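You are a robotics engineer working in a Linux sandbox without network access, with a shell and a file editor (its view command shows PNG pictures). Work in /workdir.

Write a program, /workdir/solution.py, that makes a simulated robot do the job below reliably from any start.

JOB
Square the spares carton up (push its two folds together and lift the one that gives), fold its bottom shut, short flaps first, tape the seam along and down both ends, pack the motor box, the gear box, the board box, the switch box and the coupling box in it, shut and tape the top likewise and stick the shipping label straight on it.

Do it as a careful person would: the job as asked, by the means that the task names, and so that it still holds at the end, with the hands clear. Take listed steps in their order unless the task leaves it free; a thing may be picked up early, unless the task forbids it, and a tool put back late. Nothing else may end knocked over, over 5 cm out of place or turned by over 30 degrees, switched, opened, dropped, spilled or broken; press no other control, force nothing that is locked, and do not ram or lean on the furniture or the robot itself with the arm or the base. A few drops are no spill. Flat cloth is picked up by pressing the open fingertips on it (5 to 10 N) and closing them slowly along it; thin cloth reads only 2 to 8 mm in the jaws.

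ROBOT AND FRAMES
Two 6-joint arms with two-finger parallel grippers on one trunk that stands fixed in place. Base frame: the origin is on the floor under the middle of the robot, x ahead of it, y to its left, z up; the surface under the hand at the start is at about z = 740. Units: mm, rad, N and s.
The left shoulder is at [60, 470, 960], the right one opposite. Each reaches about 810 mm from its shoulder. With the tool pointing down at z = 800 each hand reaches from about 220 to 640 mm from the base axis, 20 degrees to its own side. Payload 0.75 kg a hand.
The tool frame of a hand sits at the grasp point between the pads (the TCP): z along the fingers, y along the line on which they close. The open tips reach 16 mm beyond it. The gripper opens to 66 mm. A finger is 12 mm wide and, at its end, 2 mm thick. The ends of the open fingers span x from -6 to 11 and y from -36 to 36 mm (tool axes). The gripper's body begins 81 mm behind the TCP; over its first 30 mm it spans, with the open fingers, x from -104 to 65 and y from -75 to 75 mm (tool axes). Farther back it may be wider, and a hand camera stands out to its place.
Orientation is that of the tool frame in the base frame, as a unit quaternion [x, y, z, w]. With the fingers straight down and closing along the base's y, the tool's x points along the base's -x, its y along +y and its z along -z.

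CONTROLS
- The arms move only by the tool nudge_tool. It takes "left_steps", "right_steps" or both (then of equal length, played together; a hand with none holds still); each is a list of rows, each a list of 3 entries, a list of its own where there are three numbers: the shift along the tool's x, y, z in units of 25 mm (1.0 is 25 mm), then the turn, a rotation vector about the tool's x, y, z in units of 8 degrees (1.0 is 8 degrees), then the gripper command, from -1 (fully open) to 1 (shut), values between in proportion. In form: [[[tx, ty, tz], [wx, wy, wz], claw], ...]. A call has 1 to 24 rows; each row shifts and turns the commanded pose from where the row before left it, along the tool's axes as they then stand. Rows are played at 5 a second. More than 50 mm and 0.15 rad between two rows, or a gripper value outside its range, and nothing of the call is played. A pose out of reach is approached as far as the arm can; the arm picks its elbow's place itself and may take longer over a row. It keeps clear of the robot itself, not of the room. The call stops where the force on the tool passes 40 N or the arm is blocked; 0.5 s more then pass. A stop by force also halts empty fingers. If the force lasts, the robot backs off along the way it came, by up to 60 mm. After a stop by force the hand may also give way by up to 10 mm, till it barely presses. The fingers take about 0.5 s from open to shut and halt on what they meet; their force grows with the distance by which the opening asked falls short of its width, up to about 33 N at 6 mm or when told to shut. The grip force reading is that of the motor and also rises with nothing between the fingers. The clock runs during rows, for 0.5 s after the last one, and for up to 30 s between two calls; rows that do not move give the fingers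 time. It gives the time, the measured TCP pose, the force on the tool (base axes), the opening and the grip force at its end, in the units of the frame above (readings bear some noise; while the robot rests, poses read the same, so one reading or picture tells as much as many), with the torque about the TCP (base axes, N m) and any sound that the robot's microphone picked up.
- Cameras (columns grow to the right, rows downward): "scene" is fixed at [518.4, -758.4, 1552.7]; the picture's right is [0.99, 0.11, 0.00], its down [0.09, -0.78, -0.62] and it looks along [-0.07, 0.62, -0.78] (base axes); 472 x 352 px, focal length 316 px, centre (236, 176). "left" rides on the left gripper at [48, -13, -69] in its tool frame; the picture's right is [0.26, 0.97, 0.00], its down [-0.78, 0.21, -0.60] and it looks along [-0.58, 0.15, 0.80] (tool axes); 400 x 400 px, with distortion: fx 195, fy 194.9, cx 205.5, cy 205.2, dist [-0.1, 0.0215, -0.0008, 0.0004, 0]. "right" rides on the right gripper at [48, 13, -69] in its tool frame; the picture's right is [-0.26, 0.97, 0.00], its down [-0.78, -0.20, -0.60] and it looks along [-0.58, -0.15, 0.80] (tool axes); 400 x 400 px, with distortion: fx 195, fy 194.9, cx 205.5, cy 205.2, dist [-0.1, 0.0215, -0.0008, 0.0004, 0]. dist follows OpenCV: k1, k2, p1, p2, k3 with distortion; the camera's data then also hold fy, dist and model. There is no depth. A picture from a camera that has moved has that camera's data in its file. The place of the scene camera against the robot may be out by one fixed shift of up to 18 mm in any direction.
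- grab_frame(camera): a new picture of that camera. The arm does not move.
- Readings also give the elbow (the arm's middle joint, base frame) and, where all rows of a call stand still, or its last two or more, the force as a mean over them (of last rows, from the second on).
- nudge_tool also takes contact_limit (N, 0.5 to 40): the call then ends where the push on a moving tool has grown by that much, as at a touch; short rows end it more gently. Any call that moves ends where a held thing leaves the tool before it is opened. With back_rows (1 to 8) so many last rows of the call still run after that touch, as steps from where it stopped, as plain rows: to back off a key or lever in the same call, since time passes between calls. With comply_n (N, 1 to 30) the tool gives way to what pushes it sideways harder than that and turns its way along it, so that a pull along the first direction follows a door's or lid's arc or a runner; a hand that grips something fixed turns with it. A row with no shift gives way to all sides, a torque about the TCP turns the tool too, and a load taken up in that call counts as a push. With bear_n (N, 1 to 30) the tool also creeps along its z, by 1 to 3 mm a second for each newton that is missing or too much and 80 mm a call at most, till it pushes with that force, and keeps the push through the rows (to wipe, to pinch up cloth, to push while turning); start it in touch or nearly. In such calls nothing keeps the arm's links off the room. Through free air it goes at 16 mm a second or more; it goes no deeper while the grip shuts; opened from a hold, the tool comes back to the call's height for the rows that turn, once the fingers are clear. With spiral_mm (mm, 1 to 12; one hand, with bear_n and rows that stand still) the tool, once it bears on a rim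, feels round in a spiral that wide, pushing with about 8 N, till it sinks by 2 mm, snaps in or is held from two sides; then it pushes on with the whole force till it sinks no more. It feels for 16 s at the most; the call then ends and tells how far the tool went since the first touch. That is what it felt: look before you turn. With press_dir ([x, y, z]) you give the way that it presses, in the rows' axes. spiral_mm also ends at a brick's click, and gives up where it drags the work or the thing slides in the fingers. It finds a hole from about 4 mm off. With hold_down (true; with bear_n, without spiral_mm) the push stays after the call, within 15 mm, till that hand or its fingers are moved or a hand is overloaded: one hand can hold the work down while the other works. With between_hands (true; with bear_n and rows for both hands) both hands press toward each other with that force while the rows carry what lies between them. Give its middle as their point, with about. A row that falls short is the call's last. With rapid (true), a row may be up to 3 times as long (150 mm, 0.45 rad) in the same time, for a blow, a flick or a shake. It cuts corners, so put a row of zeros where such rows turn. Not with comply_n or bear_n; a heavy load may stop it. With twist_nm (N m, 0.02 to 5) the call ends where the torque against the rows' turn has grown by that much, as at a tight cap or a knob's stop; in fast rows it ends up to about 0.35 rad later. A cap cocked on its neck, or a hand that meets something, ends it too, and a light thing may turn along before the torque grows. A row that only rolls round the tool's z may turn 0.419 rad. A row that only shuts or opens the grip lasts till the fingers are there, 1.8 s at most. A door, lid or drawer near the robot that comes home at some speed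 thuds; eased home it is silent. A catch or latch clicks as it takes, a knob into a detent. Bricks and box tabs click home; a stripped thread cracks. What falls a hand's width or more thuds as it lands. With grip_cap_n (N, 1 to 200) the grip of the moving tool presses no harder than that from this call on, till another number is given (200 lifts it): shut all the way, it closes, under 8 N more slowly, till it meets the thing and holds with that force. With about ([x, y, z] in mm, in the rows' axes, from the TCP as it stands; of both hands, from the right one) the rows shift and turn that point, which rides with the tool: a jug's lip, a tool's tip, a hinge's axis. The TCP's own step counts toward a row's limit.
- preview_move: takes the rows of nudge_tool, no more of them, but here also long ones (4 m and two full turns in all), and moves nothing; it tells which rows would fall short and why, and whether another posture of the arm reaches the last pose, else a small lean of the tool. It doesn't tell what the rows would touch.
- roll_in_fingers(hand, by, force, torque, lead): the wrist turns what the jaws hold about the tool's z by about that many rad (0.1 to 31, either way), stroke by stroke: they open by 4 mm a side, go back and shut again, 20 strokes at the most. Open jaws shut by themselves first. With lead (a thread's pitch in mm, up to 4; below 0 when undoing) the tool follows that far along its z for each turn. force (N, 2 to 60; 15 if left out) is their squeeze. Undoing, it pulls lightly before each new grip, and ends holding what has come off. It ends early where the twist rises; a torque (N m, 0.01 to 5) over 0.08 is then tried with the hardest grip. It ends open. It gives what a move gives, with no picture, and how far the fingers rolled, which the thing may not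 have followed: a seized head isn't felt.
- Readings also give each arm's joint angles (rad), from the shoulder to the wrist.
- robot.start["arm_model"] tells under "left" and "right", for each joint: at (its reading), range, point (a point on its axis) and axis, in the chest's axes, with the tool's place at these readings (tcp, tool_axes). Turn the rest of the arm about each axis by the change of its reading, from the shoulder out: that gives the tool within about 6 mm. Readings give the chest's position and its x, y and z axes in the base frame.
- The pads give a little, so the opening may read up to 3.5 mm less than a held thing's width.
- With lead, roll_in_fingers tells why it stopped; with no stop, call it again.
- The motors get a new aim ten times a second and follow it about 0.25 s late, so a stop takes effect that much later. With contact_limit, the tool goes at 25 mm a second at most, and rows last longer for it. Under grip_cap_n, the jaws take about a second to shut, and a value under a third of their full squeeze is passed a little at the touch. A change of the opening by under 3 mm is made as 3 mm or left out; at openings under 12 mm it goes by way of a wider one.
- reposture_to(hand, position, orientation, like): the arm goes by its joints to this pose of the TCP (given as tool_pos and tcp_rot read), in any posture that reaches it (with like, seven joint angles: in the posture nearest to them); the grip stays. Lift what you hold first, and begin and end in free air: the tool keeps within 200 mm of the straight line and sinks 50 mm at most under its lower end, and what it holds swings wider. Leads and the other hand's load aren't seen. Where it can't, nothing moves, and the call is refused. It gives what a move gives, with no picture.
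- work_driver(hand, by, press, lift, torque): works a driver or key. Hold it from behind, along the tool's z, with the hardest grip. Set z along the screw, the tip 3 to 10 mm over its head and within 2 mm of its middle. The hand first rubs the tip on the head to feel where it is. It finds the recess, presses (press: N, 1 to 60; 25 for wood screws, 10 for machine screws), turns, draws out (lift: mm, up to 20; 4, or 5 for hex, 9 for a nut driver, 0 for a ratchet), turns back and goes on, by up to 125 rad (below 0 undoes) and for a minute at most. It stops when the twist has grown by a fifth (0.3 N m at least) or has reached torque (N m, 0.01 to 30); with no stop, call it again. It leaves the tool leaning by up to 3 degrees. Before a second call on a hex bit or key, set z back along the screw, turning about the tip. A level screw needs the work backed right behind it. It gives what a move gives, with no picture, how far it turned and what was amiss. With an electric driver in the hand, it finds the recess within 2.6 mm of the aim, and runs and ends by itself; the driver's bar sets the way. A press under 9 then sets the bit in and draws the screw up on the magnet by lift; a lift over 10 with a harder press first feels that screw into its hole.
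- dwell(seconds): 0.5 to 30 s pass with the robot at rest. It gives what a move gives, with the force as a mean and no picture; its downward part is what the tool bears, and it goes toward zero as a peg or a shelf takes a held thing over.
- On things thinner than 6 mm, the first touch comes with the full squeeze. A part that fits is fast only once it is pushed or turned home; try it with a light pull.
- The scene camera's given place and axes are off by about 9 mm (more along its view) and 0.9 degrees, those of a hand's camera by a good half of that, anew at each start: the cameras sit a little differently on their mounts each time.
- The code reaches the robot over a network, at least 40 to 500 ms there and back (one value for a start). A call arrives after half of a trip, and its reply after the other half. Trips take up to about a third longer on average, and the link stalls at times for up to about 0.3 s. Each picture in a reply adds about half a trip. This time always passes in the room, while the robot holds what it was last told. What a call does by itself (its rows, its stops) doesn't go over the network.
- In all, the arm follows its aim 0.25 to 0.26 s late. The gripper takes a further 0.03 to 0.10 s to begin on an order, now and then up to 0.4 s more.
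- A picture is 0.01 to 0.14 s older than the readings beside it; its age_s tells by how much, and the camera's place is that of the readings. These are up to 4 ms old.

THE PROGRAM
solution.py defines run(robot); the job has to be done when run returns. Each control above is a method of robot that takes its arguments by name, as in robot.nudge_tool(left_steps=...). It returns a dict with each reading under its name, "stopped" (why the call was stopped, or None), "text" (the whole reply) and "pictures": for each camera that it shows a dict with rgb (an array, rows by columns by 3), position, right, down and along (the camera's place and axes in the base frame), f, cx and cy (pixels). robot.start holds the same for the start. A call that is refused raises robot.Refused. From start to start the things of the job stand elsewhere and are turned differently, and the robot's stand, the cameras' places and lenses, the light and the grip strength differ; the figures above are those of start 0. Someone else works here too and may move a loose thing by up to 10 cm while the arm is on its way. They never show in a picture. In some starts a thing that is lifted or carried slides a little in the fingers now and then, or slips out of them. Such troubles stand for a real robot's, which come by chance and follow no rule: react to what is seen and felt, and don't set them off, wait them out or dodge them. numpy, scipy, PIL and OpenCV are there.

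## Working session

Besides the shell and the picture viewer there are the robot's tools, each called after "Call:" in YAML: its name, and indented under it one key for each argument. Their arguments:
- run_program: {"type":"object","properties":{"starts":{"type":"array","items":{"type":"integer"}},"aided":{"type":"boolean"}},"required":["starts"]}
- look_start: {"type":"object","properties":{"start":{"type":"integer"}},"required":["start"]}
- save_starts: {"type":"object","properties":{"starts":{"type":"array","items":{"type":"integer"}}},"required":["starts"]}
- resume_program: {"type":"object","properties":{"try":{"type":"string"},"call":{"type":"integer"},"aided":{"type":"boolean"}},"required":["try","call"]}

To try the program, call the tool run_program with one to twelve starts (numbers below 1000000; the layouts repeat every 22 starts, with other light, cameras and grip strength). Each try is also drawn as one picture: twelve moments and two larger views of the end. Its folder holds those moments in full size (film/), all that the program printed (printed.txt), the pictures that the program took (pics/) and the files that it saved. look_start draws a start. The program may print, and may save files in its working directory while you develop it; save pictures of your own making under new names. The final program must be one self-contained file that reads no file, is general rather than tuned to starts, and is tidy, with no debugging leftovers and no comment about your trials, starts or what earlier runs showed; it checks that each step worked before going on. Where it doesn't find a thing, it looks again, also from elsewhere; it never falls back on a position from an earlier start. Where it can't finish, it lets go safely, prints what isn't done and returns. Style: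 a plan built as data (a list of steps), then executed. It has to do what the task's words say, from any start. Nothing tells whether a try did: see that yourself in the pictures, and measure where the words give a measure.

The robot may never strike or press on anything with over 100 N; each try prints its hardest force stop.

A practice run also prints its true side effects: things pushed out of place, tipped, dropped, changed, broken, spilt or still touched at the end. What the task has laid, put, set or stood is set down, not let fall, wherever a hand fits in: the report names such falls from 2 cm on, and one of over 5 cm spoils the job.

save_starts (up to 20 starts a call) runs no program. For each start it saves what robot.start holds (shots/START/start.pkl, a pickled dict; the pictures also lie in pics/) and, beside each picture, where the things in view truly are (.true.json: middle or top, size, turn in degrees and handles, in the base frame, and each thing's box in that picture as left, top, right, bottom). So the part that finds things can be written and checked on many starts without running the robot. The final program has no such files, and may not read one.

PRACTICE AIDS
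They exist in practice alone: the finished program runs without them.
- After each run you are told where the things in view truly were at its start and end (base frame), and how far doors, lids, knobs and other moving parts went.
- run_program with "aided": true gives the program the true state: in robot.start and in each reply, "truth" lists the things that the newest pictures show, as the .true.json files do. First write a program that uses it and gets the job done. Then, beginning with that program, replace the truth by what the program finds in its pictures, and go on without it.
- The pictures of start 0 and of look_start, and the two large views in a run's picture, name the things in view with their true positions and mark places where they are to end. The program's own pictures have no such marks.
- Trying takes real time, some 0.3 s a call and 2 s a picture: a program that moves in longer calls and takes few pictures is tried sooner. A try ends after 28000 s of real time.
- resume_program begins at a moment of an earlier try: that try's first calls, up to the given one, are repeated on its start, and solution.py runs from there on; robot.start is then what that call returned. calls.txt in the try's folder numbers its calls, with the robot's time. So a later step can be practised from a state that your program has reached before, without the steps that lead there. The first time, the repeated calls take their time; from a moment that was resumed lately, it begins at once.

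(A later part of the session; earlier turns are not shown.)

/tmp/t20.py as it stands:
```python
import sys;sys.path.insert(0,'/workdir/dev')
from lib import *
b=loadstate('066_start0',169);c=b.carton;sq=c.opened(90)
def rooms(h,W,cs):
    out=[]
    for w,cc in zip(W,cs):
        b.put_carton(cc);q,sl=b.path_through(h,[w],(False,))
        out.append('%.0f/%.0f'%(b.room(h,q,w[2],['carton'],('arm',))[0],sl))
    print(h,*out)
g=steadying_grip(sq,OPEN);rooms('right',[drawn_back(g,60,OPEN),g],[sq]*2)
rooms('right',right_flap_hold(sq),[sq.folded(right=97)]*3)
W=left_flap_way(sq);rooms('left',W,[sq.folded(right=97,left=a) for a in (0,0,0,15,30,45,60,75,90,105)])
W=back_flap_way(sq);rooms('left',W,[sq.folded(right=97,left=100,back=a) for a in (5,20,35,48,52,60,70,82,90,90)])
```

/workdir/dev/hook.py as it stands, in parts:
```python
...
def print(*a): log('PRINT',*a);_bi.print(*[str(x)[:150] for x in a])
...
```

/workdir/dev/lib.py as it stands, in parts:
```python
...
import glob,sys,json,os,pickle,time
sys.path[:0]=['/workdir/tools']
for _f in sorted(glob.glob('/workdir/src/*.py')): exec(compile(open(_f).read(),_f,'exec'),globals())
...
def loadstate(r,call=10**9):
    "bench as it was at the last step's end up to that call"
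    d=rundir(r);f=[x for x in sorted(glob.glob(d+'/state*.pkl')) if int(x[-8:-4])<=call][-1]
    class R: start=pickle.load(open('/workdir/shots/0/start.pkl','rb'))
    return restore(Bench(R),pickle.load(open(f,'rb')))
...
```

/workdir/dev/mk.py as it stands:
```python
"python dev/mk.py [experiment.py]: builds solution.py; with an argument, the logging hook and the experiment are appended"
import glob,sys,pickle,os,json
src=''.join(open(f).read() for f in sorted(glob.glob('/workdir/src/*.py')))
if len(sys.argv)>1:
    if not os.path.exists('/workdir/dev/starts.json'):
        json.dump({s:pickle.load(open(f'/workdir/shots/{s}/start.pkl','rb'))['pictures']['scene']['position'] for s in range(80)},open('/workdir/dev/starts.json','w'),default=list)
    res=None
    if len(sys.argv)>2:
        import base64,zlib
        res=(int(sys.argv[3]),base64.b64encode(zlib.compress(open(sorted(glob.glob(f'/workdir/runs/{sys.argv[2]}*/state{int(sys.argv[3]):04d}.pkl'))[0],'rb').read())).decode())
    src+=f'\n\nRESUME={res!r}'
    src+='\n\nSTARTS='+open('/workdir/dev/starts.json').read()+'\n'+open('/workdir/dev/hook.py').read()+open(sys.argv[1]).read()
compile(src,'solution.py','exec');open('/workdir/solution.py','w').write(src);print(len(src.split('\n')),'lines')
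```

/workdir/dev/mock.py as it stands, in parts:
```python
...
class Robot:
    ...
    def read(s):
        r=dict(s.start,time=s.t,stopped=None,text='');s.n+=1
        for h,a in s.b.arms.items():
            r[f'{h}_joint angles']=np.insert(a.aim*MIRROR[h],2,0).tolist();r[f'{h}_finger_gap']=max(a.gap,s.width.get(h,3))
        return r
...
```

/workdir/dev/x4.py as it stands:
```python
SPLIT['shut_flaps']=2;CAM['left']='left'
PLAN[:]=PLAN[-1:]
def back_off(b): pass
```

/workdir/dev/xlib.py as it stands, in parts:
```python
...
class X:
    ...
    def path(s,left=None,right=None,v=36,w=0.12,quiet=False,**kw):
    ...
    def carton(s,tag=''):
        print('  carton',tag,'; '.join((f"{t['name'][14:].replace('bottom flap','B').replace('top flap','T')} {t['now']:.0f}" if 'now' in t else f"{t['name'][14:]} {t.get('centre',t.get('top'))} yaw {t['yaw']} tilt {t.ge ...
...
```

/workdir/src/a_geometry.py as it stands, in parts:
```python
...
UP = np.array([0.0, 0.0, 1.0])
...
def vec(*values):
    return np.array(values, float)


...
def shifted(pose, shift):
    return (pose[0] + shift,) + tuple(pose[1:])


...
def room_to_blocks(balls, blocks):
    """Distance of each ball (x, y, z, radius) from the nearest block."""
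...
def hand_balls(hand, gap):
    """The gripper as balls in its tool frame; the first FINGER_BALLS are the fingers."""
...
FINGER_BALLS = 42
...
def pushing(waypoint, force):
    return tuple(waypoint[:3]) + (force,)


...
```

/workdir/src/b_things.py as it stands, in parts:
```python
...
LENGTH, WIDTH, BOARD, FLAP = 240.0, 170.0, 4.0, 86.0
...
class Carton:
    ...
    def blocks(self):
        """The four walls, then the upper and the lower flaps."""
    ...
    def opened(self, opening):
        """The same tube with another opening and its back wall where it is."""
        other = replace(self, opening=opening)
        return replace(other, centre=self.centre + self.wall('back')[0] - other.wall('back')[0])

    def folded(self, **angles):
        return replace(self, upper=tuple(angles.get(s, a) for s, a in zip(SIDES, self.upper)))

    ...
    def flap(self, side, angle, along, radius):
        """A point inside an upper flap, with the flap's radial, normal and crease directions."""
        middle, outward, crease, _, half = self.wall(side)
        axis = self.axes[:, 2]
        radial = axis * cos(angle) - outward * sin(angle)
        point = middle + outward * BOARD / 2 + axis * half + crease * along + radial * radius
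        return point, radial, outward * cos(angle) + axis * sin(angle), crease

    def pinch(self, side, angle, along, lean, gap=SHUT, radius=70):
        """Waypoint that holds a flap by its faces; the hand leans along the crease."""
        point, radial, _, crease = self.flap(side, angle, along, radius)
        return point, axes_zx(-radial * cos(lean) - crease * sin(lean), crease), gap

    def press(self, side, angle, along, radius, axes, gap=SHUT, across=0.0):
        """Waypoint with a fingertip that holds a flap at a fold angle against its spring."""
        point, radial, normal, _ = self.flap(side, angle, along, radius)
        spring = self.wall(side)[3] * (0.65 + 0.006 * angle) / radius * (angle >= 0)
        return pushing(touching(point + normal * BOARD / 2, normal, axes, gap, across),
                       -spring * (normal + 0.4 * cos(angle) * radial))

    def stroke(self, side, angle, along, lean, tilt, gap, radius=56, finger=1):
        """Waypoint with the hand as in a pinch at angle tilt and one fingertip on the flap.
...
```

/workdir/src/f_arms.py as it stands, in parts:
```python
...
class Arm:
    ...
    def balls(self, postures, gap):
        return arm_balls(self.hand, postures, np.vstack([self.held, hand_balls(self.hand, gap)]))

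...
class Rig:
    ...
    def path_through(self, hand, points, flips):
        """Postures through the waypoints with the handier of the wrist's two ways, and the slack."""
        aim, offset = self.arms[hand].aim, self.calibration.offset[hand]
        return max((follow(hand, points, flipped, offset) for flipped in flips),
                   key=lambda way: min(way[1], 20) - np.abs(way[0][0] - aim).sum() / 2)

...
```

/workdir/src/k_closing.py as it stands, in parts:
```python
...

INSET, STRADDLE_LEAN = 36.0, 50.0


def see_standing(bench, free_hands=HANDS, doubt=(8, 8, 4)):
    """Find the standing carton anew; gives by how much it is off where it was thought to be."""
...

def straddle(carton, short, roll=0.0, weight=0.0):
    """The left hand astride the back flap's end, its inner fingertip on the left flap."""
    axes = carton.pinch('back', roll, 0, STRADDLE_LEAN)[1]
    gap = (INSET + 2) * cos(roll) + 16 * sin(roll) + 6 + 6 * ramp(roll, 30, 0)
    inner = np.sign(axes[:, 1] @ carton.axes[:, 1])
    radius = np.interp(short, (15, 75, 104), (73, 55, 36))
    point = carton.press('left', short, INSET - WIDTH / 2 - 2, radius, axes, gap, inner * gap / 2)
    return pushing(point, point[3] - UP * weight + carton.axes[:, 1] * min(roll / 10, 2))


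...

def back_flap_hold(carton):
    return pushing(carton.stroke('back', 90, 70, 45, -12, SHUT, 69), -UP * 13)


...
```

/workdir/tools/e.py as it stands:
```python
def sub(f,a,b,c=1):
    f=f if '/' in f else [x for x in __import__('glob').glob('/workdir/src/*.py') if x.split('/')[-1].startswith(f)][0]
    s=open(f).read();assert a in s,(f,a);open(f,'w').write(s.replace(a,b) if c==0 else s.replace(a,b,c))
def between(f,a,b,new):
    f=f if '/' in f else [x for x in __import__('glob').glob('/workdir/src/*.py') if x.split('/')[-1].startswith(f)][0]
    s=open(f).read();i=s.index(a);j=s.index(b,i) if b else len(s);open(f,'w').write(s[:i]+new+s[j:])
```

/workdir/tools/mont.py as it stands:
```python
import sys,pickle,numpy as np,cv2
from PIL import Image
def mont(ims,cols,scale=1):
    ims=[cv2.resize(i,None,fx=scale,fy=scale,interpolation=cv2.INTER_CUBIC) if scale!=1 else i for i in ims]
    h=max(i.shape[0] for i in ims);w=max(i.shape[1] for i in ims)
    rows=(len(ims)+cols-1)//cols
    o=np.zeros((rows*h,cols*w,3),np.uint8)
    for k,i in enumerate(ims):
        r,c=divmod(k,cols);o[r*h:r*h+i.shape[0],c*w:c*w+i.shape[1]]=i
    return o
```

```bash
cd /workdir && dev/p 079 220 | tail -n +29
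```

```text
#198 t388 shut_flaps:1942 | r lag(8,-11,6) r2 g22.7 F(0,0,-3) est(-1,4,-4) rd14
    snap 199:  [378, -231, 877] y-58.0 t90; backW 93; leftW 87; rightB 58; rightW 87
#200 t391 shut_flaps:1942 | r lag(2,-3,0) r1 g33.6 F(0,0,-3) est(0,1,-4) rd11
    snap 201:  [376, -236, 876] y-58.0 t90; backT 3; backW 92; leftW 88; rightB 99; rightW 88
#202 t394 shut_flaps:1942 | r lag(-4,-2,-8) r2 g33.0 F(1,-2,-4) est(3,-2,-2) rd8
    snap 203:  [374, -236, 876] y-58.0 t90; backW 92; leftW 88; rightB 145; rightW 88
#204 t397 shut_flaps:1942 | r lag(-3,-2,-10) r1 g33.3 F(0,0,-3) est(-1,0,1) rd6
    snap 205:  [374, -237, 876] y-58.0 t90; backW 92; leftW 88; rightB 102; rightW 88
#206 t399 shut_flaps:1944 | r lag(0,1,1) r0 g33.3 F(0,0,0) est(0,0,0) rd6
    snap 207:  [374, -237, 876] y-58.0 t90; backW 92; leftW 88; rightB 102; rightW 88
#209 t406 pinch_flap:1796 shut_flaps:1947 | r lag(2,1,3) r0 g66.1 F(0,0,0) est(1,0,-1) rd4
    snap 210:  [374, -237, 876] y-58.0 t90; backW 92; frontT 2; leftW 88; rightB 102; rightW 88
#211 t408 grip:1145 pinch_flap:1797 | r lag(1,0,2) r0 g2.5 F(0,0,0) est(1,0,-1) rd4
#212 t409 shut_flaps:1948 | r lag(1,1,1) r0 g2.5 F(0,0,-8) est(0,0,-9) rd16
    snap 213:  [374, -237, 876] y-58.0 t90; backW 92; frontT 2; leftW 88; rightB 102; rightW 88
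#214 t411 shut_flaps:1951 | l lag(4,1,0) r0 g44.0 F(0,0,0) est(0,-1,1) rd12
    snap 215:  [373, -237, 876] y-58.0 t90; backW 92; frontT 3; leftW 88; rightB 102; rightW 88
#217 t414 shut_flaps:1951 | l lag(1,0,-2) r0 g44.2 F(0,0,0) est(-1,1,1) rd16
    snap 218:  [373, -237, 876] y-58.0 t90; backW 92; frontT 3; leftW 88; rightB 102; rightW 88
#220 t416 shut_flaps:1953 | l lag(1,0,-2) r0 g50.1 F(0,0,0) est(0,0,1) rd4
    snap 221:  [373, -237, 876] y-58.0 t90; backW 92; frontT 3; leftW 88; rightB 102; rightW 88
#223 t420 shut_flaps:1954 | l lag(0,2,-5) r1 g50.1 F(1,-1,-1) est(0,0,0) rd18
    snap 224:  [374, -237, 876] y-58.0 t90; backW 92; frontT 3; leftB 16; leftW 88; rightB 101; rightW 88
#226 t423 shut_flaps:1954 | l lag(-1,2,-5) r1 g50.1 F(1,-1,-2) est(0,0,-2) rd20
    snap 227:  [374, -237, 876] y-58.0 t90; backW 92; leftB 46; leftW 88; rightB 101; rightW 88
#229 t426 shut_flaps:1954 | l lag(0,1,0) r0 g50.1 F(0,0,-3) est(1,-2,-4) rd11
    snap 230:  [374, -237, 876] y-58.0 t90; backW 92; leftB 73; leftW 88; rightB 101; rightW 88
#232 t428 shut_flaps:1954 | l lag(-4,2,-13) r2 g50.1 F(0,1,-9) est(2,-2,-7) rd19
    snap 233:  [374, -237, 876] y-58.0 t90; backW 92; leftB 122; leftW 88; rightB 78; rightW 88
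#235 t431 shut_flaps:1957 | r lag(0,0,-7) r1 g65.8 F(0,0,0) est(1,-1,5) rd5
    snap 236:  [375, -235, 877] y-57.0 t90; backW 92; leftB 123; leftW 88; rightB 78
#237 t432 shut_flaps:1957 | r lag(1,0,1) r0 g65.8 F(0,0,0) est(1,0,0) rd5
    snap 238:  [375, -235, 877] y-57.0 t90; backW 92; frontT 2; leftB 123; leftW 88; rightB 78; rightW 88
#240 t439 shut_flaps:1959 | r lag(4,-3,-3) r1 g10.6 F(0,0,-10) est(0,1,-8) rd17
    snap 241:  [376, -235, 876] y-57.0 t90; backW 92; leftB 123; leftW 88; rightB 109; rightW 88
#242 t443 shut_flaps:1960 | l lag(3,5,-4) r2 g46.5 F(-2,0,-10) est(-1,-3,-9) rd20
    snap 243:  [376, -235, 876] y-57.0 t90; backB 16; backW 92; leftB 106; leftW 88; rightB 109; rightW 88
#245 t447 shut_flaps:1960 | l lag(4,3,11) r1 g39.5 F(-2,0,-7) est(-3,0,-10) rd24
    snap 246:  [375, -235, 876] y-57.0 t90; backB 36; backW 92; leftB 89; leftW 88; rightB 109; rightW 88
#248 t450 shut_flaps:1960 | l lag(23,19,-5) r3 g37.2 F(-1,-1,-4) est(-5,-2,-3) rd11
    snap 249:  [374, -238, 877] y-56.0 t90; backB 36; backW 92; leftB 87; leftW 88; rightB 109; rightW 88
#251 t454 shut_flaps:1960 | l lag(30,21,13) r3 g45.4 F(0,0,-5) est(-1,-9,-10) rd13
    snap 252:  [373, -238, 876] y-56.0 t90; backB 38; backW 92; leftB 87; leftW 88; rightB 109; rightW 88
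#254 t458 shut_flaps:1960 | l lag(39,29,2) r4 g3.6 F(0,0,-13) est(-2,-10,-14) rd27
    snap 255:  [362, -249, 875] y-55.0 t90; backB -4; backW 92; leftB 85; leftW 88; rightB 108; rightW 88
#257 t460 shut_flaps:1962 | r lag(2,-2,-6) r1 g12.3 F(0,0,0) est(0,0,2) rd7
    snap 258:  [354, -255, 873] y-55.0 t90; backB -6; backW 92; leftB 85; leftW 88; rightB 99; rightW 88
#259 t462 shut_flaps:1963 | r lag(2,-2,2) r0 g12.3 F(0,0,0) est(1,1,0) rd12
    snap 260:  [353, -256, 873] y-55.0 t90; backB -6; backW 92; leftB 85; leftW 88; rightB 98; rightW 88
  #265 see [ 452.2 -194.   121.9   90. ] -> [ 431.4 -208.8  126.3   90.2] front [ 361.2 -260.3  877.5] | truth  [353, -256, 873] y-55.0 t90; backB -6; backT -16; backW 92; frontT 18; leftB 85; leftW 88; rightB 98; rightW
#267 t471 shut_flaps:1968 | r lag(1,1,1) r0 g0.0 F(0,0,0) est(1,0,-1) rd4
    snap 268:  [353, -256, 872] y-55.0 t90; backB -6; backT -16; backW 92; frontT 18; leftB 85; leftW 88; rightB 98; rightW 88
#269 t474 shut_flaps:1969 | r lag(2,-4,-1) r0 g0.0 F(2,1,-2) est(3,4,-3) rd13
    snap 270:  [354, -259, 873] y-55.0 t90; backB -6; backT -17; backW 91; frontB 17; frontT 17; leftB 85; leftW 89; rightB 78; rightW 89
#271 t476 shut_flaps:1969 | r lag(0,-6,3) r0 g0.0 F(1,1,-3) est(6,7,-7) rd23
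    snap 272:  [383, -248, 876] y-52.0 t90; backB -6; backW 91; frontB 19; frontT 4; leftB 86; leftW 89; rightB 78; rightW 89
#273 t479 shut_flaps:1969 | r lag(-4,-6,-3) r2 g0.0 F(1,0,-4) est(8,7,-6) rd19
    snap 274:  [400, -234, 876] y-52.0 t91; backB -3; backT 14; backW 91; frontB 19; leftB 86; leftW 89; rightB 79; rightW 89
#275 t480 shut_flaps:1969 | r lag(-4,-6,-3) r1 g0.0 F(0,0,-5) est(6,6,-6) rd21
    snap 276:  [405, -231, 876] y-52.0 t91; backB -2; backT 17; backW 92; frontB 7; leftB 83; leftW 88; rightB 78; rightW 88
#277 STOP ['shut_flaps:1971'] stopped in row 6 (left hand): the arm was blocked (hand on something outside); t [-7.3  8.1 -0.7]
PRINT trouble in "fold the bottom shut": stopped in row 6 (left hand): the arm was blocked (hand on something outside); the commanded pose is now the measured one
   cpu 2 site [ 452.6 -194.1  119.6]
MARK 277
PRINT not done: fold the bottom shut
```

```bash
cd /workdir && ls runs/079_start0/pics | tail -40 | head -30 | tr '\n' ' '; cat tools/v.py | head -30; python tools/v.py 079 4 1.0 243 246 249 252 244 247 250 253
```

```text
284_scene.json 284_scene.png 285_left.json 285_left.png 287_scene.json 287_scene.png 288_left.json 288_left.png 290_scene.json 290_scene.png 291_left.json 291_left.png 293_scene.json 293_scene.png 294_left.json 294_left.png 296_scene.json 296_scene.png 298_scene.json 298_scene.png 299_scene.json 299_scene.png 300_left.json 300_left.png 301_right.json 301_right.png 302_scene.json 302_scene.png 303_scene.json 303_scene.png import sys;sys.path.insert(0,'/workdir/dev')
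from lib import *
r=sys.argv[1];ns=list(map(int,sys.argv[4:]));R=readings(r);s=float(sys.argv[3]);ims=[]
for n in ns:
    for c,p in R[n]['pictures'].items():
        im=cv2.imdecode(p['rgb'],1);im=cv2.resize(im,None,fx=s,fy=s,interpolation=cv2.INTER_CUBIC)
        cv2.putText(im,f'{n} {c}',(4,16),0,.55,(255,255,0),1);ims.append(im)
save(ims,int(sys.argv[2]))
```

View /workdir/v/a.png

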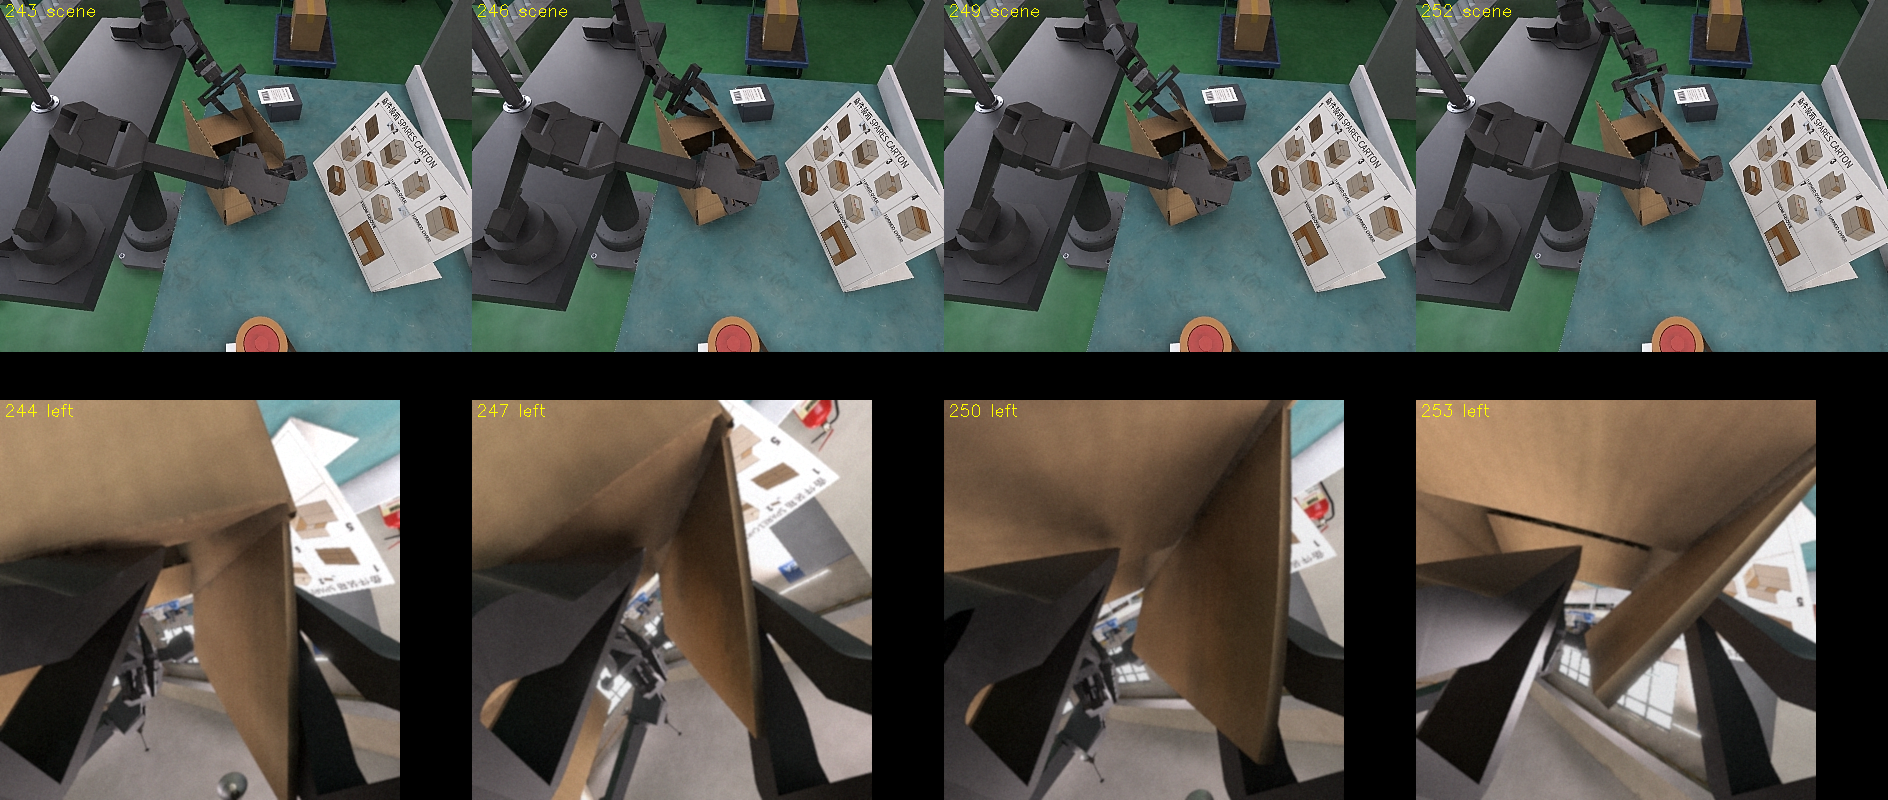

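```bash
cd /workdir && python - <<'EOF'
import sys;sys.path.insert(0,'/workdir/tools')
from e import *
s=open('src/k_closing.py').read()
a=s.index('def straddle(');b=s.index('def back_flap_hold(')
s=s[:a]+'''def straddle(carton, short, roll=0.0, inset=36.0, gap=50.0, push=0.0, weight=0.0):
    """The left hand astride the back flap's end, its inner fingertip on the left flap."""
    axes = carton.pinch('back', roll, 0, 50)[1]
    inner = np.sign(axes[:, 1] @ carton.axes[:, 1])
    radius = np.interp(short, (15, 75, 104), (73, 55, 36))
    point = carton.press('left', short, inset - WIDTH / 2 - 2, radius, axes, gap, inner * gap / 2)
    return pushing(point, point[3] - UP * weight + carton.axes[:, 1] * push)


def left_flap_way(carton):
    way = [straddle(carton, short) for short in (-18, 0, 15, 30, 45, 60, 75, 90)]
    return [shifted(way[0], carton.axes @ vec(15, 0, 60))] + way + [straddle(carton, 104, weight=2)]


def back_flap_way(carton):
    """The outer finger folds the back flap, while the inner one keeps the left flap under it."""
    way = [straddle(carton, 104, *station) for station in (
        (14, 42, 56, 1, 2), (27, 54, 62, 2.5, 3), (37, 72, 64, 4, 4), (37, 90, 64, 4, 5),
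        (37, 106, 64, 3.5, 5))]
    way += [carton.stroke('back', *station) for station in (
        (70, 80, 48, 26, 58, 67), (80, 75, 46, 10, 48, 68), (90, 70, 45, -5, 30, 69))]
    return way + [back_flap_hold(carton)]


'''+s[b:]
s=s.replace("INSET, STRADDLE_LEAN = 36.0, 50.0\n\n\n","")
open('src/k_closing.py','w').write(s)
EOF
sed -i 's/for a in (5,20,35,48,52,60,70,82,90,90)/for a in (5,20,35,50,60,70,80,90,90)/' /tmp/t20.py; python /tmp/t20.py; python dev/mk.py dev/x4.py 066_start0 169
```

```text
right 95/104 35/142
right 23/78 13/89 13/89
left 114/91 100/61 84/72 71/67 52/55 35/43 20/38 12/40 18/50 23/57
left 27/55 29/64 28/62 18/60 14/57 18/43 10/35 23/30 45/30
2252 lines
```

Call:
resume_program:
  try: "066_start0"
  call: 169
  aided: true

```text
start 0: the program ran to its end; ended at 476 s after 104 calls; force stops 1, the hardest at 41 N; side effects: sc carton back bottom is still touched; sc carton front bottom is still touched; picture: runs/080_start0/film.png
truly, at the start (base frame, mm): spares carton middle [420.0, -255.0, 742.0], turned -71.0 degrees; motor box middle [376.0, -40.0, 763.0], turned -94.0 degrees; spares carton inside top [378.0, -269.0, 828.0], turned -71.0 degrees; gear box middle [441.0, 102.0, 756.0], turned 21.0 degrees; board box middle [501.0, -26.0, 751.0], turned -78.0 degrees; switch box middle [379.0, 196.0, 753.0], turned 48.0 degrees; coupling box middle [593.0, -156.0, 755.0], turned 106.0 degrees; shipping label middle [557.0, 163.0, 815.0], turned -75.0 degrees; spares carton left bottom flap middle [323.0, -251.0, 749.0], turned to 0.0 degrees (shut 90.0, open 0.0); spares carton left wall middle [408.0, -221.0, 749.0], turned to 2.0 degrees (shut 90.0, open 0.0); spares carton front bottom flap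 middle [331.0, -286.0, 742.0], turned to 0.0 degrees (shut 90.0, open 0.0); spares carton left top flap middle [493.0, -192.0, 749.0], turned to 0.0 degrees (shut 90.0, open 0.0); spares carton front top flap middle [508.0, -223.0, 742.0], turned to 0.0 degrees (shut 90.0, open 0.0); spares carton back bottom flap middle [388.0, -446.0, 752.0], turned to 0.0 degrees (shut 90.0, open 0.0); spares carton back wall middle [476.0, -415.0, 752.0], turned to 178.0 degrees (shut 90.0, open 0.0); label feeder middle [582.0, 169.0, 777.0], turned -75.0 degrees
truly, at the end (base frame, mm): spares carton middle [398.0, -228.0, 876.0], turned -54.0 degrees; spares carton inside top [469.0, -176.0, 919.0], turned -54.0 degrees; shipping label middle [557.0, 163.0, 815.0], turned -75.0 degrees; spares carton front bottom flap middle [405.0, -224.0, 970.0], turned to 7.8 degrees (shut 90.0, open 0.0); spares carton back bottom flap middle [544.0, -120.0, 966.0], turned to -7.4 degrees (shut 90.0, open 0.0); spares carton left bottom flap middle [421.0, -110.0, 935.0], turned to 71.0 degrees (shut 90.0, open 0.0); spares carton back wall middle [537.0, -125.0, 873.0], turned to 89.8 degrees (shut 90.0, open 0.0); spares carton right bottom flap middle [516.0, -240.0, 930.0], turned to 78.1 degrees (shut 90.0, open 0.0); spares carton left wall middle [396.0, -78.0, 874.0], turned to 90.2 degrees (shut 90.0, open 0.0); spares carton right wall middle [540.0, -274.0, 874.0], turned to 90.2 degrees (shut 90.0, open 0.0); spares carton back top flap middle [526.0, -133.0, 781.0], turned to 17.1 degrees (shut 90.0, open 0.0); spares carton left top flap middle [393.0, -79.0, 785.0], turned to -1.1 degrees (shut 90.0, open 0.0); spares carton front top flap middle [395.0, -231.0, 783.0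], turned to -3.1 degrees (shut 90.0, open 0.0); spares carton right top flap middle [539.0, -276.0, 785.0], turned to 0.1 degrees (shut 90.0, open 0.0); label feeder middle [582.0, 169.0, 777.0], turned -75.0 degrees; leaflet middle [848.0, -249.0, 873.0], turned -72.0 degrees
truly, parts that move: spares carton left bottom flap turns from 90 (shut) to 0 (open) degrees: 0 at the start, -8.2 to 116 on the way, 71 at the end; spares carton left wall turns from 90 (shut) to 0 (open) degrees: 2 at the start, 2 to 129.4 on the way, 90.2 at the end; spares carton front bottom flap turns from 90 (shut) to 0 (open) degrees: 0 at the start, 0 to 9 on the way, 7.8 at the end; spares carton left top flap turns from 90 (shut) to 0 (open) degrees: 0 at the start, -1.4 to 0 on the way, -1.1 at the end; spares carton front top flap turns from 90 (shut) to 0 (open) degrees: 0 at the start, -3.8 to 11.5 on the way, -3.1 at the end; spares carton back bottom flap turns from 90 (shut) to 0 (open) degrees: 0 at the start, -8.3 to 27.5 on the way, -7.4 at the end; spares carton back wall turns from 90 (shut) to 0 (open) degrees: 178 at the start, 50.5 to 178 on the way, 89.8 at the end; spares carton right bottom flap turns from 90 (shut) to 0 (open) degrees: -0 at the start, -0.8 to 144.8 on the way, 78.1 at the end
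trouble in "fold the bottom shut": stopped in row 6 (right hand): the force on the tool passed its limit at 41 N (the readings are from after the stop
not done: fold the bottom shut
```

```bash
cd /workdir; dev/p 080 220 | tail -n +61
```

```text
    snap 238:  [369, -225, 886] y-57.0 t90; backW 92; leftB 115; leftW 88; rightB 78; rightW 88
#240 t439 shut_flaps:1955 | r lag(5,-3,6) r1 g9.5 F(0,0,-10) est(0,1,-13) rd25
    snap 241:  [379, -228, 876] y-55.0 t90; backW 92; leftB 116; leftW 88; rightB 84; rightW 88
#242 t442 shut_flaps:1956 | l lag(9,11,-7) r3 g61.6 F(-3,-1,-9) est(-5,-1,-8) rd15
    snap 243:  [378, -229, 876] y-55.0 t90; backB 10; backW 92; leftB 108; leftW 88; rightB 105; rightW 88
#245 t445 shut_flaps:1956 | l lag(39,27,-1) r5 g62.2 F(-4,-1,-11) est(-15,2,-9) rd28
    snap 246:  [376, -231, 876] y-55.0 t90; backB 18; backW 92; leftB 103; leftW 88; rightB 105; rightW 88
#248 t448 shut_flaps:1956 | l lag(42,31,-7) r5 g59.4 F(-1,0,-4) est(-8,-3,-3) rd23
    snap 249:  [375, -232, 876] y-54.0 t90; backB 27; backW 92; leftB 103; leftW 88; rightB 105; rightW 88
#251 t452 shut_flaps:1956 | l lag(52,35,7) r5 g31.1 F(0,0,-4) est(-6,-9,-7) rd20
    snap 252:  [374, -234, 876] y-54.0 t90; backB 19; backW 92; leftB 103; leftW 88; rightB 105; rightW 88
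#254 t455 shut_flaps:1956 | l lag(53,37,6) r5 g2.8 F(0,0,-13) est(-4,-12,-15) rd28
    snap 255:  [373, -236, 876] y-54.0 t90; backB -7; backT -2; backW 92; leftB 103; rightB 105; rightW 88
#257 t457 shut_flaps:1958 | r lag(4,-3,-4) r1 g12.0 F(0,0,0) est(1,1,1) rd7
    snap 258:  [350, -256, 875] y-54.0 t91; backB -8; backW 92; leftB 70; leftW 88; rightB 78; rightW 88
#259 t460 shut_flaps:1959 | r lag(2,1,2) r1 g12.0 F(0,0,0) est(0,0,0) rd13
    snap 260:  [350, -256, 875] y-54.0 t91; backB -8; backT -20; backW 92; leftB 70; leftW 88; rightB 78; rightW 88
  #265 see [ 452.1 -193.9  121.9   90. ] -> [ 427.4 -203.8  126.3   90.1] front [ 357.3 -255.3  877.5] | truth  [350, -256, 875] y-54.0 t91; backB -8; backT -20; backW 92; frontT 12; leftB 70; leftW 88; rightB 78; rightW
#267 t468 shut_flaps:1964 | r lag(0,1,2) r1 g0.0 F(0,0,0) est(2,1,-1) rd4
    snap 268:  [350, -256, 875] y-54.0 t91; backB -8; backT -20; backW 92; frontT 11; leftB 70; leftW 88; rightB 78; rightW 88
#269 t471 shut_flaps:1965 | r lag(0,-6,1) r0 g0.0 F(2,1,-2) est(4,6,-5) rd20
    snap 270:  [356, -259, 881] y-54.0 t93; backB -7; backT -20; backW 90; frontB 9; leftB 70; leftW 90; rightB 78; rightW 90
#271 t473 shut_flaps:1965 | r lag(-1,-3,4) r1 g0.0 F(1,1,-3) est(6,6,-7) rd21
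    snap 272:  [387, -237, 876] y-54.0 t90; backB -8; backT 9; backW 90; frontB 9; frontT -4; leftB 71; leftW 90; rightB 78; rightW 90
#273 STOP ['shut_flaps:1965'] stopped in row 6 (right hand): the force on the tool passed its limit at 41 N (t [-3.4 -2.9  1.8]
PRINT trouble in "fold the bottom shut": stopped in row 6 (right hand): the force on the tool passed its limit at 41 N (the readings are from after the stop); the commanded pose is now the measured one
   cpu 2 site [ 452.6 -194.1  119.6]
MARK 273
PRINT not done: fold the bottom shut
```

```bash
cd /workdir && dev/p 080 220 | sed -n 43,61p; python tools/v.py 080 4 1.0 233 243 246 249 234 244 247 250
```

```text
    snap 213:  [373, -237, 876] y-58.0 t90; backW 92; frontT 2; leftW 88; rightB 78; rightW 88
#214 t411 shut_flaps:1947 | l lag(1,0,-1) r0 g44.0 F(0,0,0) est(0,-1,1) rd13
    snap 215:  [373, -238, 876] y-58.0 t90; backW 92; frontT 2; leftW 88; rightB 78; rightW 88
#217 t413 shut_flaps:1947 | l lag(2,1,-2) r0 g44.0 F(0,0,0) est(0,0,1) rd17
    snap 218:  [373, -237, 876] y-58.0 t90; backW 92; frontT 2; leftW 88; rightB 78; rightW 88
#220 t416 shut_flaps:1949 | l lag(-1,0,-1) r0 g49.8 F(0,0,0) est(0,0,0) rd5
    snap 221:  [374, -237, 876] y-58.0 t90; backW 92; frontT 2; leftW 88; rightB 78; rightW 88
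#223 t419 shut_flaps:1950 | l lag(0,1,-5) r0 g49.8 F(1,-1,-1) est(0,0,0) rd18
    snap 224:  [374, -237, 876] y-58.0 t90; backW 92; frontT 2; leftB 15; leftW 88; rightB 78; rightW 88
#226 t422 shut_flaps:1950 | l lag(0,3,-5) r1 g49.8 F(1,-1,-2) est(0,-1,-2) rd20
    snap 227:  [374, -237, 876] y-58.0 t90; backW 92; leftB 46; leftW 88; rightB 78; rightW 88
#229 t425 shut_flaps:1950 | l lag(0,0,3) r1 g49.8 F(0,0,-3) est(0,0,-5) rd10
    snap 230:  [374, -237, 876] y-58.0 t90; backW 92; leftB 70; leftW 88; rightB 78; rightW 88
#232 t428 shut_flaps:1950 | l lag(-3,4,-5) r1 g49.8 F(0,1,-8) est(3,-4,-9) rd9
    snap 233:  [374, -237, 876] y-58.0 t90; backW 92; leftB 114; leftW 88; rightB 78; rightW 88
#235 t430 shut_flaps:1953 | r lag(0,1,-7) r1 g65.8 F(0,0,0) est(1,-1,5) rd4
    snap 236:  [370, -227, 885] y-57.0 t90; backW 92; leftB 114; leftW 88; rightB 78; rightW 88
#237 t432 shut_flaps:1953 | r lag(1,-1,1) r0 g65.8 F(0,0,0) est(0,0,-1) rd6
    snap 238:  [369, -225, 886] y-57.0 t90; backW 92; leftB 115; leftW 88; rightB 78; rightW 88
```

View /workdir/v/a.png

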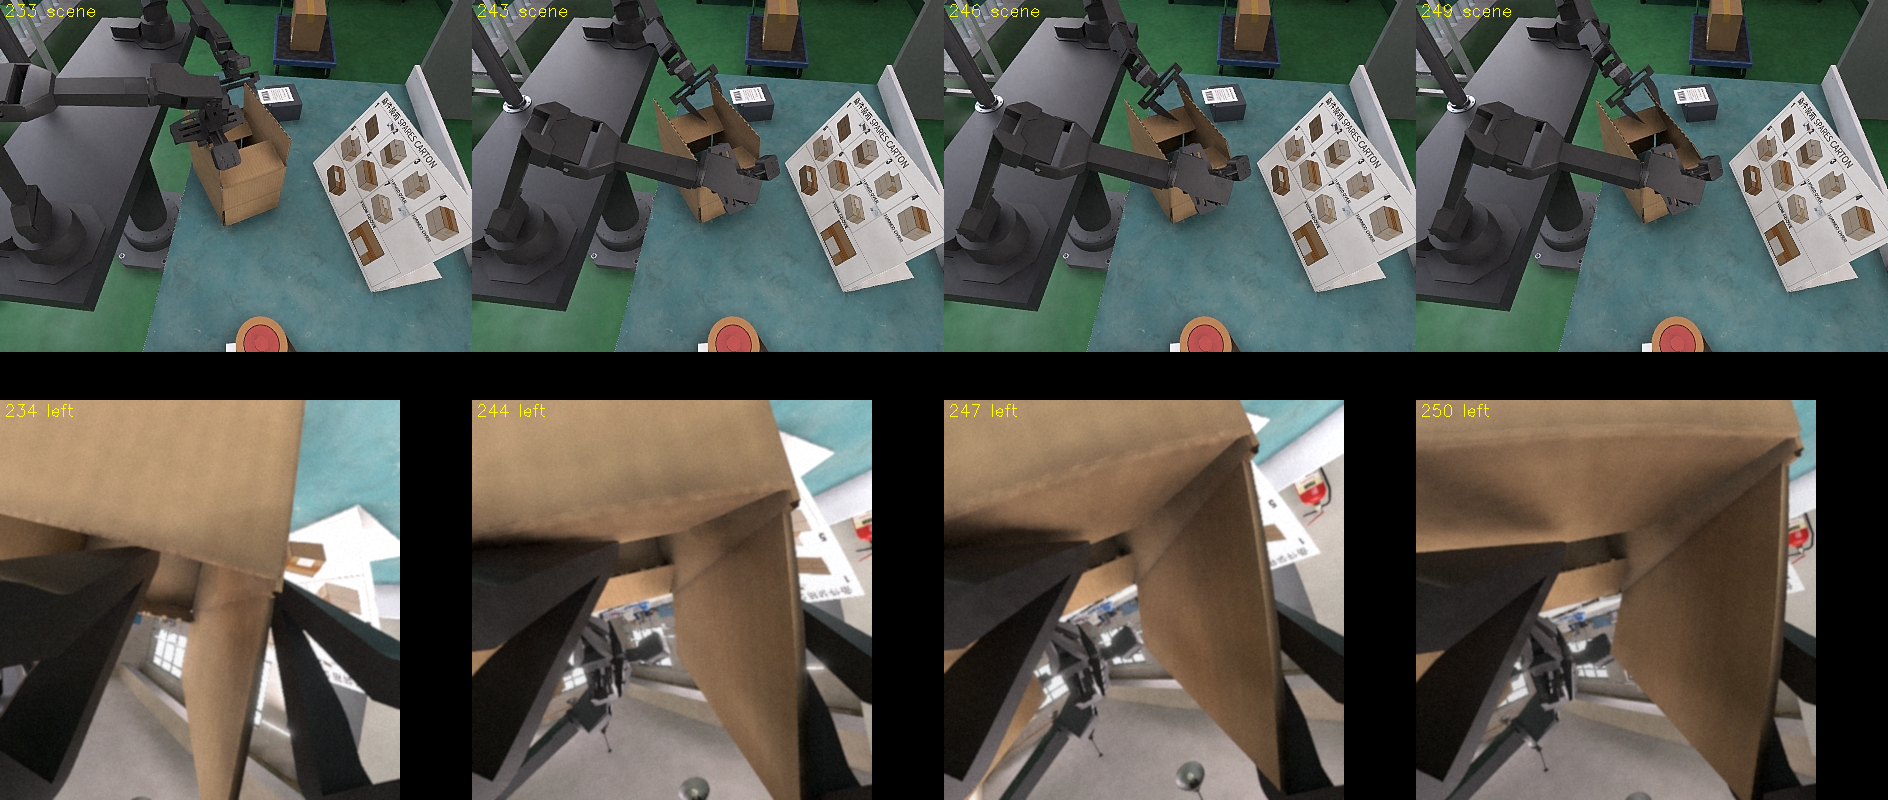

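```bash
cd /workdir && python - <<'EOF'
s=open('src/k_closing.py').read()
a=s.index('def straddle(');b=s.index('def back_flap_hold(')
s=s[:a]+'''def straddle(carton, short, roll=0.0, gap=64.0):
    """The left hand astride the back flap's end, its inner fingertip on the left flap."""
    axes = carton.pinch('back', roll, 0, 45)[1]
    inner = np.sign(axes[:, 1] @ carton.axes[:, 1])
    radius = np.interp(short, (15, 75, 104), (73, 55, 36))
    return carton.press('left', short, -37, radius, axes, gap, inner * gap / 2)


def left_flap_way(carton):
    way = [straddle(carton, short) for short in (-18, 0, 15, 30, 45, 60, 75, 88)]
    return [shifted(way[0], carton.axes @ vec(15, 0, 60))] + way


def back_flap_way(carton):
    """The outer finger folds the back flap, while the inner one keeps the left flap under it."""
    def harder(point, forward, down):
        return pushing(point, point[3] + carton.axes @ vec(0, forward, -down))

    way = [harder(straddle(carton, 102, roll, gap), forward, down)
           for roll, gap, forward, down in ((0, 64, 0, 1), (15, 62, 1, 3), (30, 55, 2, 4),
                                            (42, 46, 3, 5), (50, 38, 3.5, 6), (50, 27, 4.5, 7))]
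    way += [harder(carton.stroke('back', angle, along, 45, tilt, gap, radius), 2.5, 3)
            for angle, along, tilt, gap, radius in ((64, 86, 32, 44, 37), (68, 84, 14, 62, 42),
                                                    (78, 80, 5, 56, 54), (90, 72, -5, 30, 66))]
    return way + [back_flap_hold(carton)]


'''+s[b:]
open('src/k_closing.py','w').write(s)
EOF
sed -i 's/for a in (5,20,35,50,60,70,80,90,90)/for a in (0,5,20,35,50,60,64,68,78,90,90)/' /tmp/t20.py; python /tmp/t20.py; python dev/mk.py dev/x4.py 066_start0 169
```

```text
right 95/104 35/142
right 23/78 13/89 13/89
left 113/79 98/90 83/69 70/52 52/40 34/29 19/23 6/25 8/34
left 18/45 19/47 23/47 23/47 -3/47 -8/47 25/45 24/41 21/37 27/32 45/30
2255 lines
```

```bash
cd /workdir && cat > /tmp/t26.py <<'EOF'
import sys;sys.path.insert(0,'/workdir/dev')
from lib import *
b=loadstate('066_start0',169);c=b.carton;sq=c.opened(90)
names=['Nw','Fw','frW','bkW','N','F','fr','bk','Nl','Fl','frl','bkl']
def who(h,w,cc):
    q,sl=b.path_through(h,[w],(False,));B=b.arms[h].balls(q[0],w[2])[FINGER_BALLS:];HB=hand_balls(h,w[2])[FINGER_BALLS:]
    R=np.array([room_to_blocks(B,[k]) for k in cc.blocks()]);o=[]
    for k in np.argsort(R.min(1))[:2]:
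        i=R[k].argmin();o.append(f'{names[k]} {R[k,i]:.0f} ball {HB[i] if i<len(HB) else i}')
    print(*o,'slack %.0f'%sl)
if __name__=='__main__':
    W=left_flap_way(sq)
    for w,a in zip(W[-3:],(60,75,88)): who('left',w,sq.folded(right=97,left=a))
    W=back_flap_way(sq)
    for w,a in zip(W,(0,5,20,35,50,60,64,68,78,90,90)): who('left',w,sq.folded(right=97,left=100,back=a))
EOF
python /tmp/t26.py
```

```text
bk 19 ball [ -7.  21. -91.  15.] N 64 ball [ 49. -13. -75.  14.] slack 23
bk 6 ball [ -7.  21. -91.  15.] Nw 50 ball [ 49. -13. -75.  14.] slack 25
bk 8 ball [ -7.  21. -91.  15.] Nw 45 ball [ 49. -13. -75.  14.] slack 34
bk 18 ball [ -7.  21. -91.  15.] Nw 48 ball [ 49. -13. -75.  14.] slack 45
bk 19 ball [ -7.  42. -91.  15.] Nw 50 ball [ 49. -13. -75.  14.] slack 47
bk 23 ball [ -7.  42. -91.  15.] Nw 41 ball [  7. -63. -91.  15.] slack 47
fr 23 ball [ -82.    0. -107.   27.] Nw 26 ball [ -7. -63. -91.  15.] slack 47
fr -3 ball [ -82.    0. -107.   27.] Nw 16 ball [ -7. -63. -91.  15.] slack 47
fr -8 ball [ -82.    0. -107.   27.] Nw 14 ball [ -7. -63. -91.  15.] slack 47
fr 25 ball [ -7. -63. -91.  15.] Nw 41 ball [  7. -63. -91.  15.] slack 45
fr 24 ball [ -7. -63. -91.  15.] bk 48 ball [ 49. -13. -75.  14.] slack 41
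fr 21 ball [ -7. -63. -91.  15.] bk 49 ball [ 49. -13. -75.  14.] slack 37
fr 27 ball [ -7. -63. -91.  15.] Nw 46 ball [ 49. -13. -75.  14.] slack 32
Nw 45 ball [ 49. -13. -75.  14.] N 45 ball [ 49. -13. -75.  14.] slack 30
```

```bash
cd /workdir && python - <<'EOF'
import sys;sys.path.insert(0,'/workdir/tools')
from e import *
sub('k_',"carton.pinch('back', roll, 0, 45)[1]\n    inner","carton.pinch('back', roll, 0, 50 - roll / 10)[1]\n    inner")
sub('k_',"(42, 46, 3, 5), (50, 38, 3.5, 6), (50, 27, 4.5, 7))","(40, 48, 3, 5), (46, 40, 3.5, 6), (46, 27, 4.5, 7))")
EOF
python /tmp/t26.py; python dev/mk.py dev/x4.py 066_start0 169
```

```text
bk 20 ball [ -7.  21. -91.  15.] N 59 ball [ 49. -13. -75.  14.] slack 39
bk 10 ball [ -7.  21. -91.  15.] Nw 46 ball [ 49. -13. -75.  14.] slack 41
bk 16 ball [ -7.  21. -91.  15.] Nw 43 ball [ 49. -13. -75.  14.] slack 49
bk 25 ball [ -7.  21. -91.  15.] Nw 47 ball [ 49. -13. -75.  14.] slack 57
bk 23 ball [ -7.  42. -91.  15.] Nw 49 ball [ 49. -13. -75.  14.] slack 58
bk 25 ball [ -7.  42. -91.  15.] Nw 41 ball [  7. -63. -91.  15.] slack 54
bk 28 ball [ -7.  21. -91.  15.] fr 29 ball [ -82.    0. -107.   27.] slack 51
fr 9 ball [ -82.    0. -107.   27.] Nw 20 ball [ -7. -63. -91.  15.] slack 48
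fr 3 ball [ -82.    0. -107.   27.] Nw 17 ball [ -7. -63. -91.  15.] slack 48
fr 25 ball [ -7. -63. -91.  15.] Nw 41 ball [  7. -63. -91.  15.] slack 45
fr 24 ball [ -7. -63. -91.  15.] bk 48 ball [ 49. -13. -75.  14.] slack 41
fr 21 ball [ -7. -63. -91.  15.] bk 49 ball [ 49. -13. -75.  14.] slack 37
fr 27 ball [ -7. -63. -91.  15.] Nw 46 ball [ 49. -13. -75.  14.] slack 32
Nw 45 ball [ 49. -13. -75.  14.] N 45 ball [ 49. -13. -75.  14.] slack 30
2255 lines
```

Call:
resume_program:
  try: "066_start0"
  call: 169
  aided: true

```text
start 0: the program ran to its end; ended at 482 s after 107 calls; force stops 0; side effects: sc carton is still touched; sc carton back is still touched; sc carton back bottom is still touched; sc carton front bottom is still touched; sc carton left bottom is still touched; picture: runs/081_start0/film.png
truly, at the start (base frame, mm): spares carton middle [420.0, -255.0, 742.0], turned -71.0 degrees; motor box middle [376.0, -40.0, 763.0], turned -94.0 degrees; spares carton inside top [378.0, -269.0, 828.0], turned -71.0 degrees; gear box middle [441.0, 102.0, 756.0], turned 21.0 degrees; board box middle [501.0, -26.0, 751.0], turned -78.0 degrees; switch box middle [379.0, 196.0, 753.0], turned 48.0 degrees; coupling box middle [593.0, -156.0, 755.0], turned 106.0 degrees; shipping label middle [557.0, 163.0, 815.0], turned -75.0 degrees; spares carton left bottom flap middle [323.0, -251.0, 749.0], turned to 0.0 degrees (shut 90.0, open 0.0); spares carton left wall middle [408.0, -221.0, 749.0], turned to 2.0 degrees (shut 90.0, open 0.0); spares carton front bottom flap middle [331.0, -286.0, 742.0], turned to 0.0 degrees (shut 90.0, open 0.0); spares carton left top flap middle [493.0, -192.0, 749.0], turned to 0.0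 degrees (shut 90.0, open 0.0); spares carton front top flap middle [508.0, -223.0, 742.0], turned to 0.0 degrees (shut 90.0, open 0.0); spares carton back bottom flap middle [388.0, -446.0, 752.0], turned to 0.0 degrees (shut 90.0, open 0.0); spares carton back wall middle [476.0, -415.0, 752.0], turned to 178.0 degrees (shut 90.0, open 0.0); label feeder middle [582.0, 169.0, 777.0], turned -75.0 degrees
truly, at the end (base frame, mm): spares carton middle [400.0, -245.0, 877.0], turned -49.0 degrees; spares carton inside top [466.0, -188.0, 920.0], turned -49.0 degrees; shipping label middle [557.0, 163.0, 815.0], turned -75.0 degrees; spares carton front bottom flap middle [406.0, -240.0, 970.0], turned to 8.8 degrees (shut 90.0, open 0.0); spares carton back bottom flap middle [539.0, -135.0, 969.0], turned to -3.7 degrees (shut 90.0, open 0.0); spares carton back wall middle [536.0, -137.0, 875.0], turned to 92.4 degrees (shut 90.0, open 0.0); spares carton left bottom flap middle [416.0, -132.0, 916.0], turned to 98.1 degrees (shut 90.0, open 0.0); spares carton right bottom flap middle [522.0, -250.0, 932.0], turned to 77.7 degrees (shut 90.0, open 0.0); spares carton left wall middle [389.0, -99.0, 876.0], turned to 87.6 degrees (shut 90.0, open 0.0); spares carton front top flap middle [399.0, -246.0, 783.0], turned to -0.5 degrees (shut 90.0, open 0.0); spares carton right wall middle [548.0, -283.0, 876.0], turned to 87.6 degrees (shut 90.0, open 0.0); spares carton back top flap middle [529.0, -143.0, 782.0], turned to 11.0 degrees (shut 90.0, open 0.0); spares carton left top flap middle [388.0, -100.0, 786.0], turned to 0.8 degrees (shut 90.0, open 0.0); spares carton right top flap middle [547.0, -284.0, 786.0], turned to -0.1 degrees (shut 90.0, open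 0.0); label feeder middle [582.0, 169.0, 777.0], turned -75.0 degrees; leaflet middle [848.0, -249.0, 873.0], turned -72.0 degrees
truly, parts that move: spares carton left bottom flap turns from 90 (shut) to 0 (open) degrees: 0 at the start, -7.5 to 117.5 on the way, 98.1 at the end; spares carton left wall turns from 90 (shut) to 0 (open) degrees: 2 at the start, 2 to 129.5 on the way, 87.6 at the end; spares carton front bottom flap turns from 90 (shut) to 0 (open) degrees: 0 at the start, -0.2 to 21.7 on the way, 8.8 at the end; spares carton left top flap turns from 90 (shut) to 0 (open) degrees: 0 at the start, -1.4 to 0.8 on the way, 0.8 at the end; spares carton front top flap turns from 90 (shut) to 0 (open) degrees: 0 at the start, -1.4 to 2.5 on the way, -0.5 at the end; spares carton back bottom flap turns from 90 (shut) to 0 (open) degrees: 0 at the start, -5.3 to 45.8 on the way, -3.7 at the end; spares carton back wall turns from 90 (shut) to 0 (open) degrees: 178 at the start, 50.4 to 178 on the way, 92.4 at the end; spares carton right bottom flap turns from 90 (shut) to 0 (open) degrees: -0 at the start, -1 to 144.4 on the way, 77.7 at the end
trouble in "fold the bottom shut": stopped in row 3 (left hand): the arm was blocked; the commanded pose is now the measured one
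not done: fold the bottom shut
```

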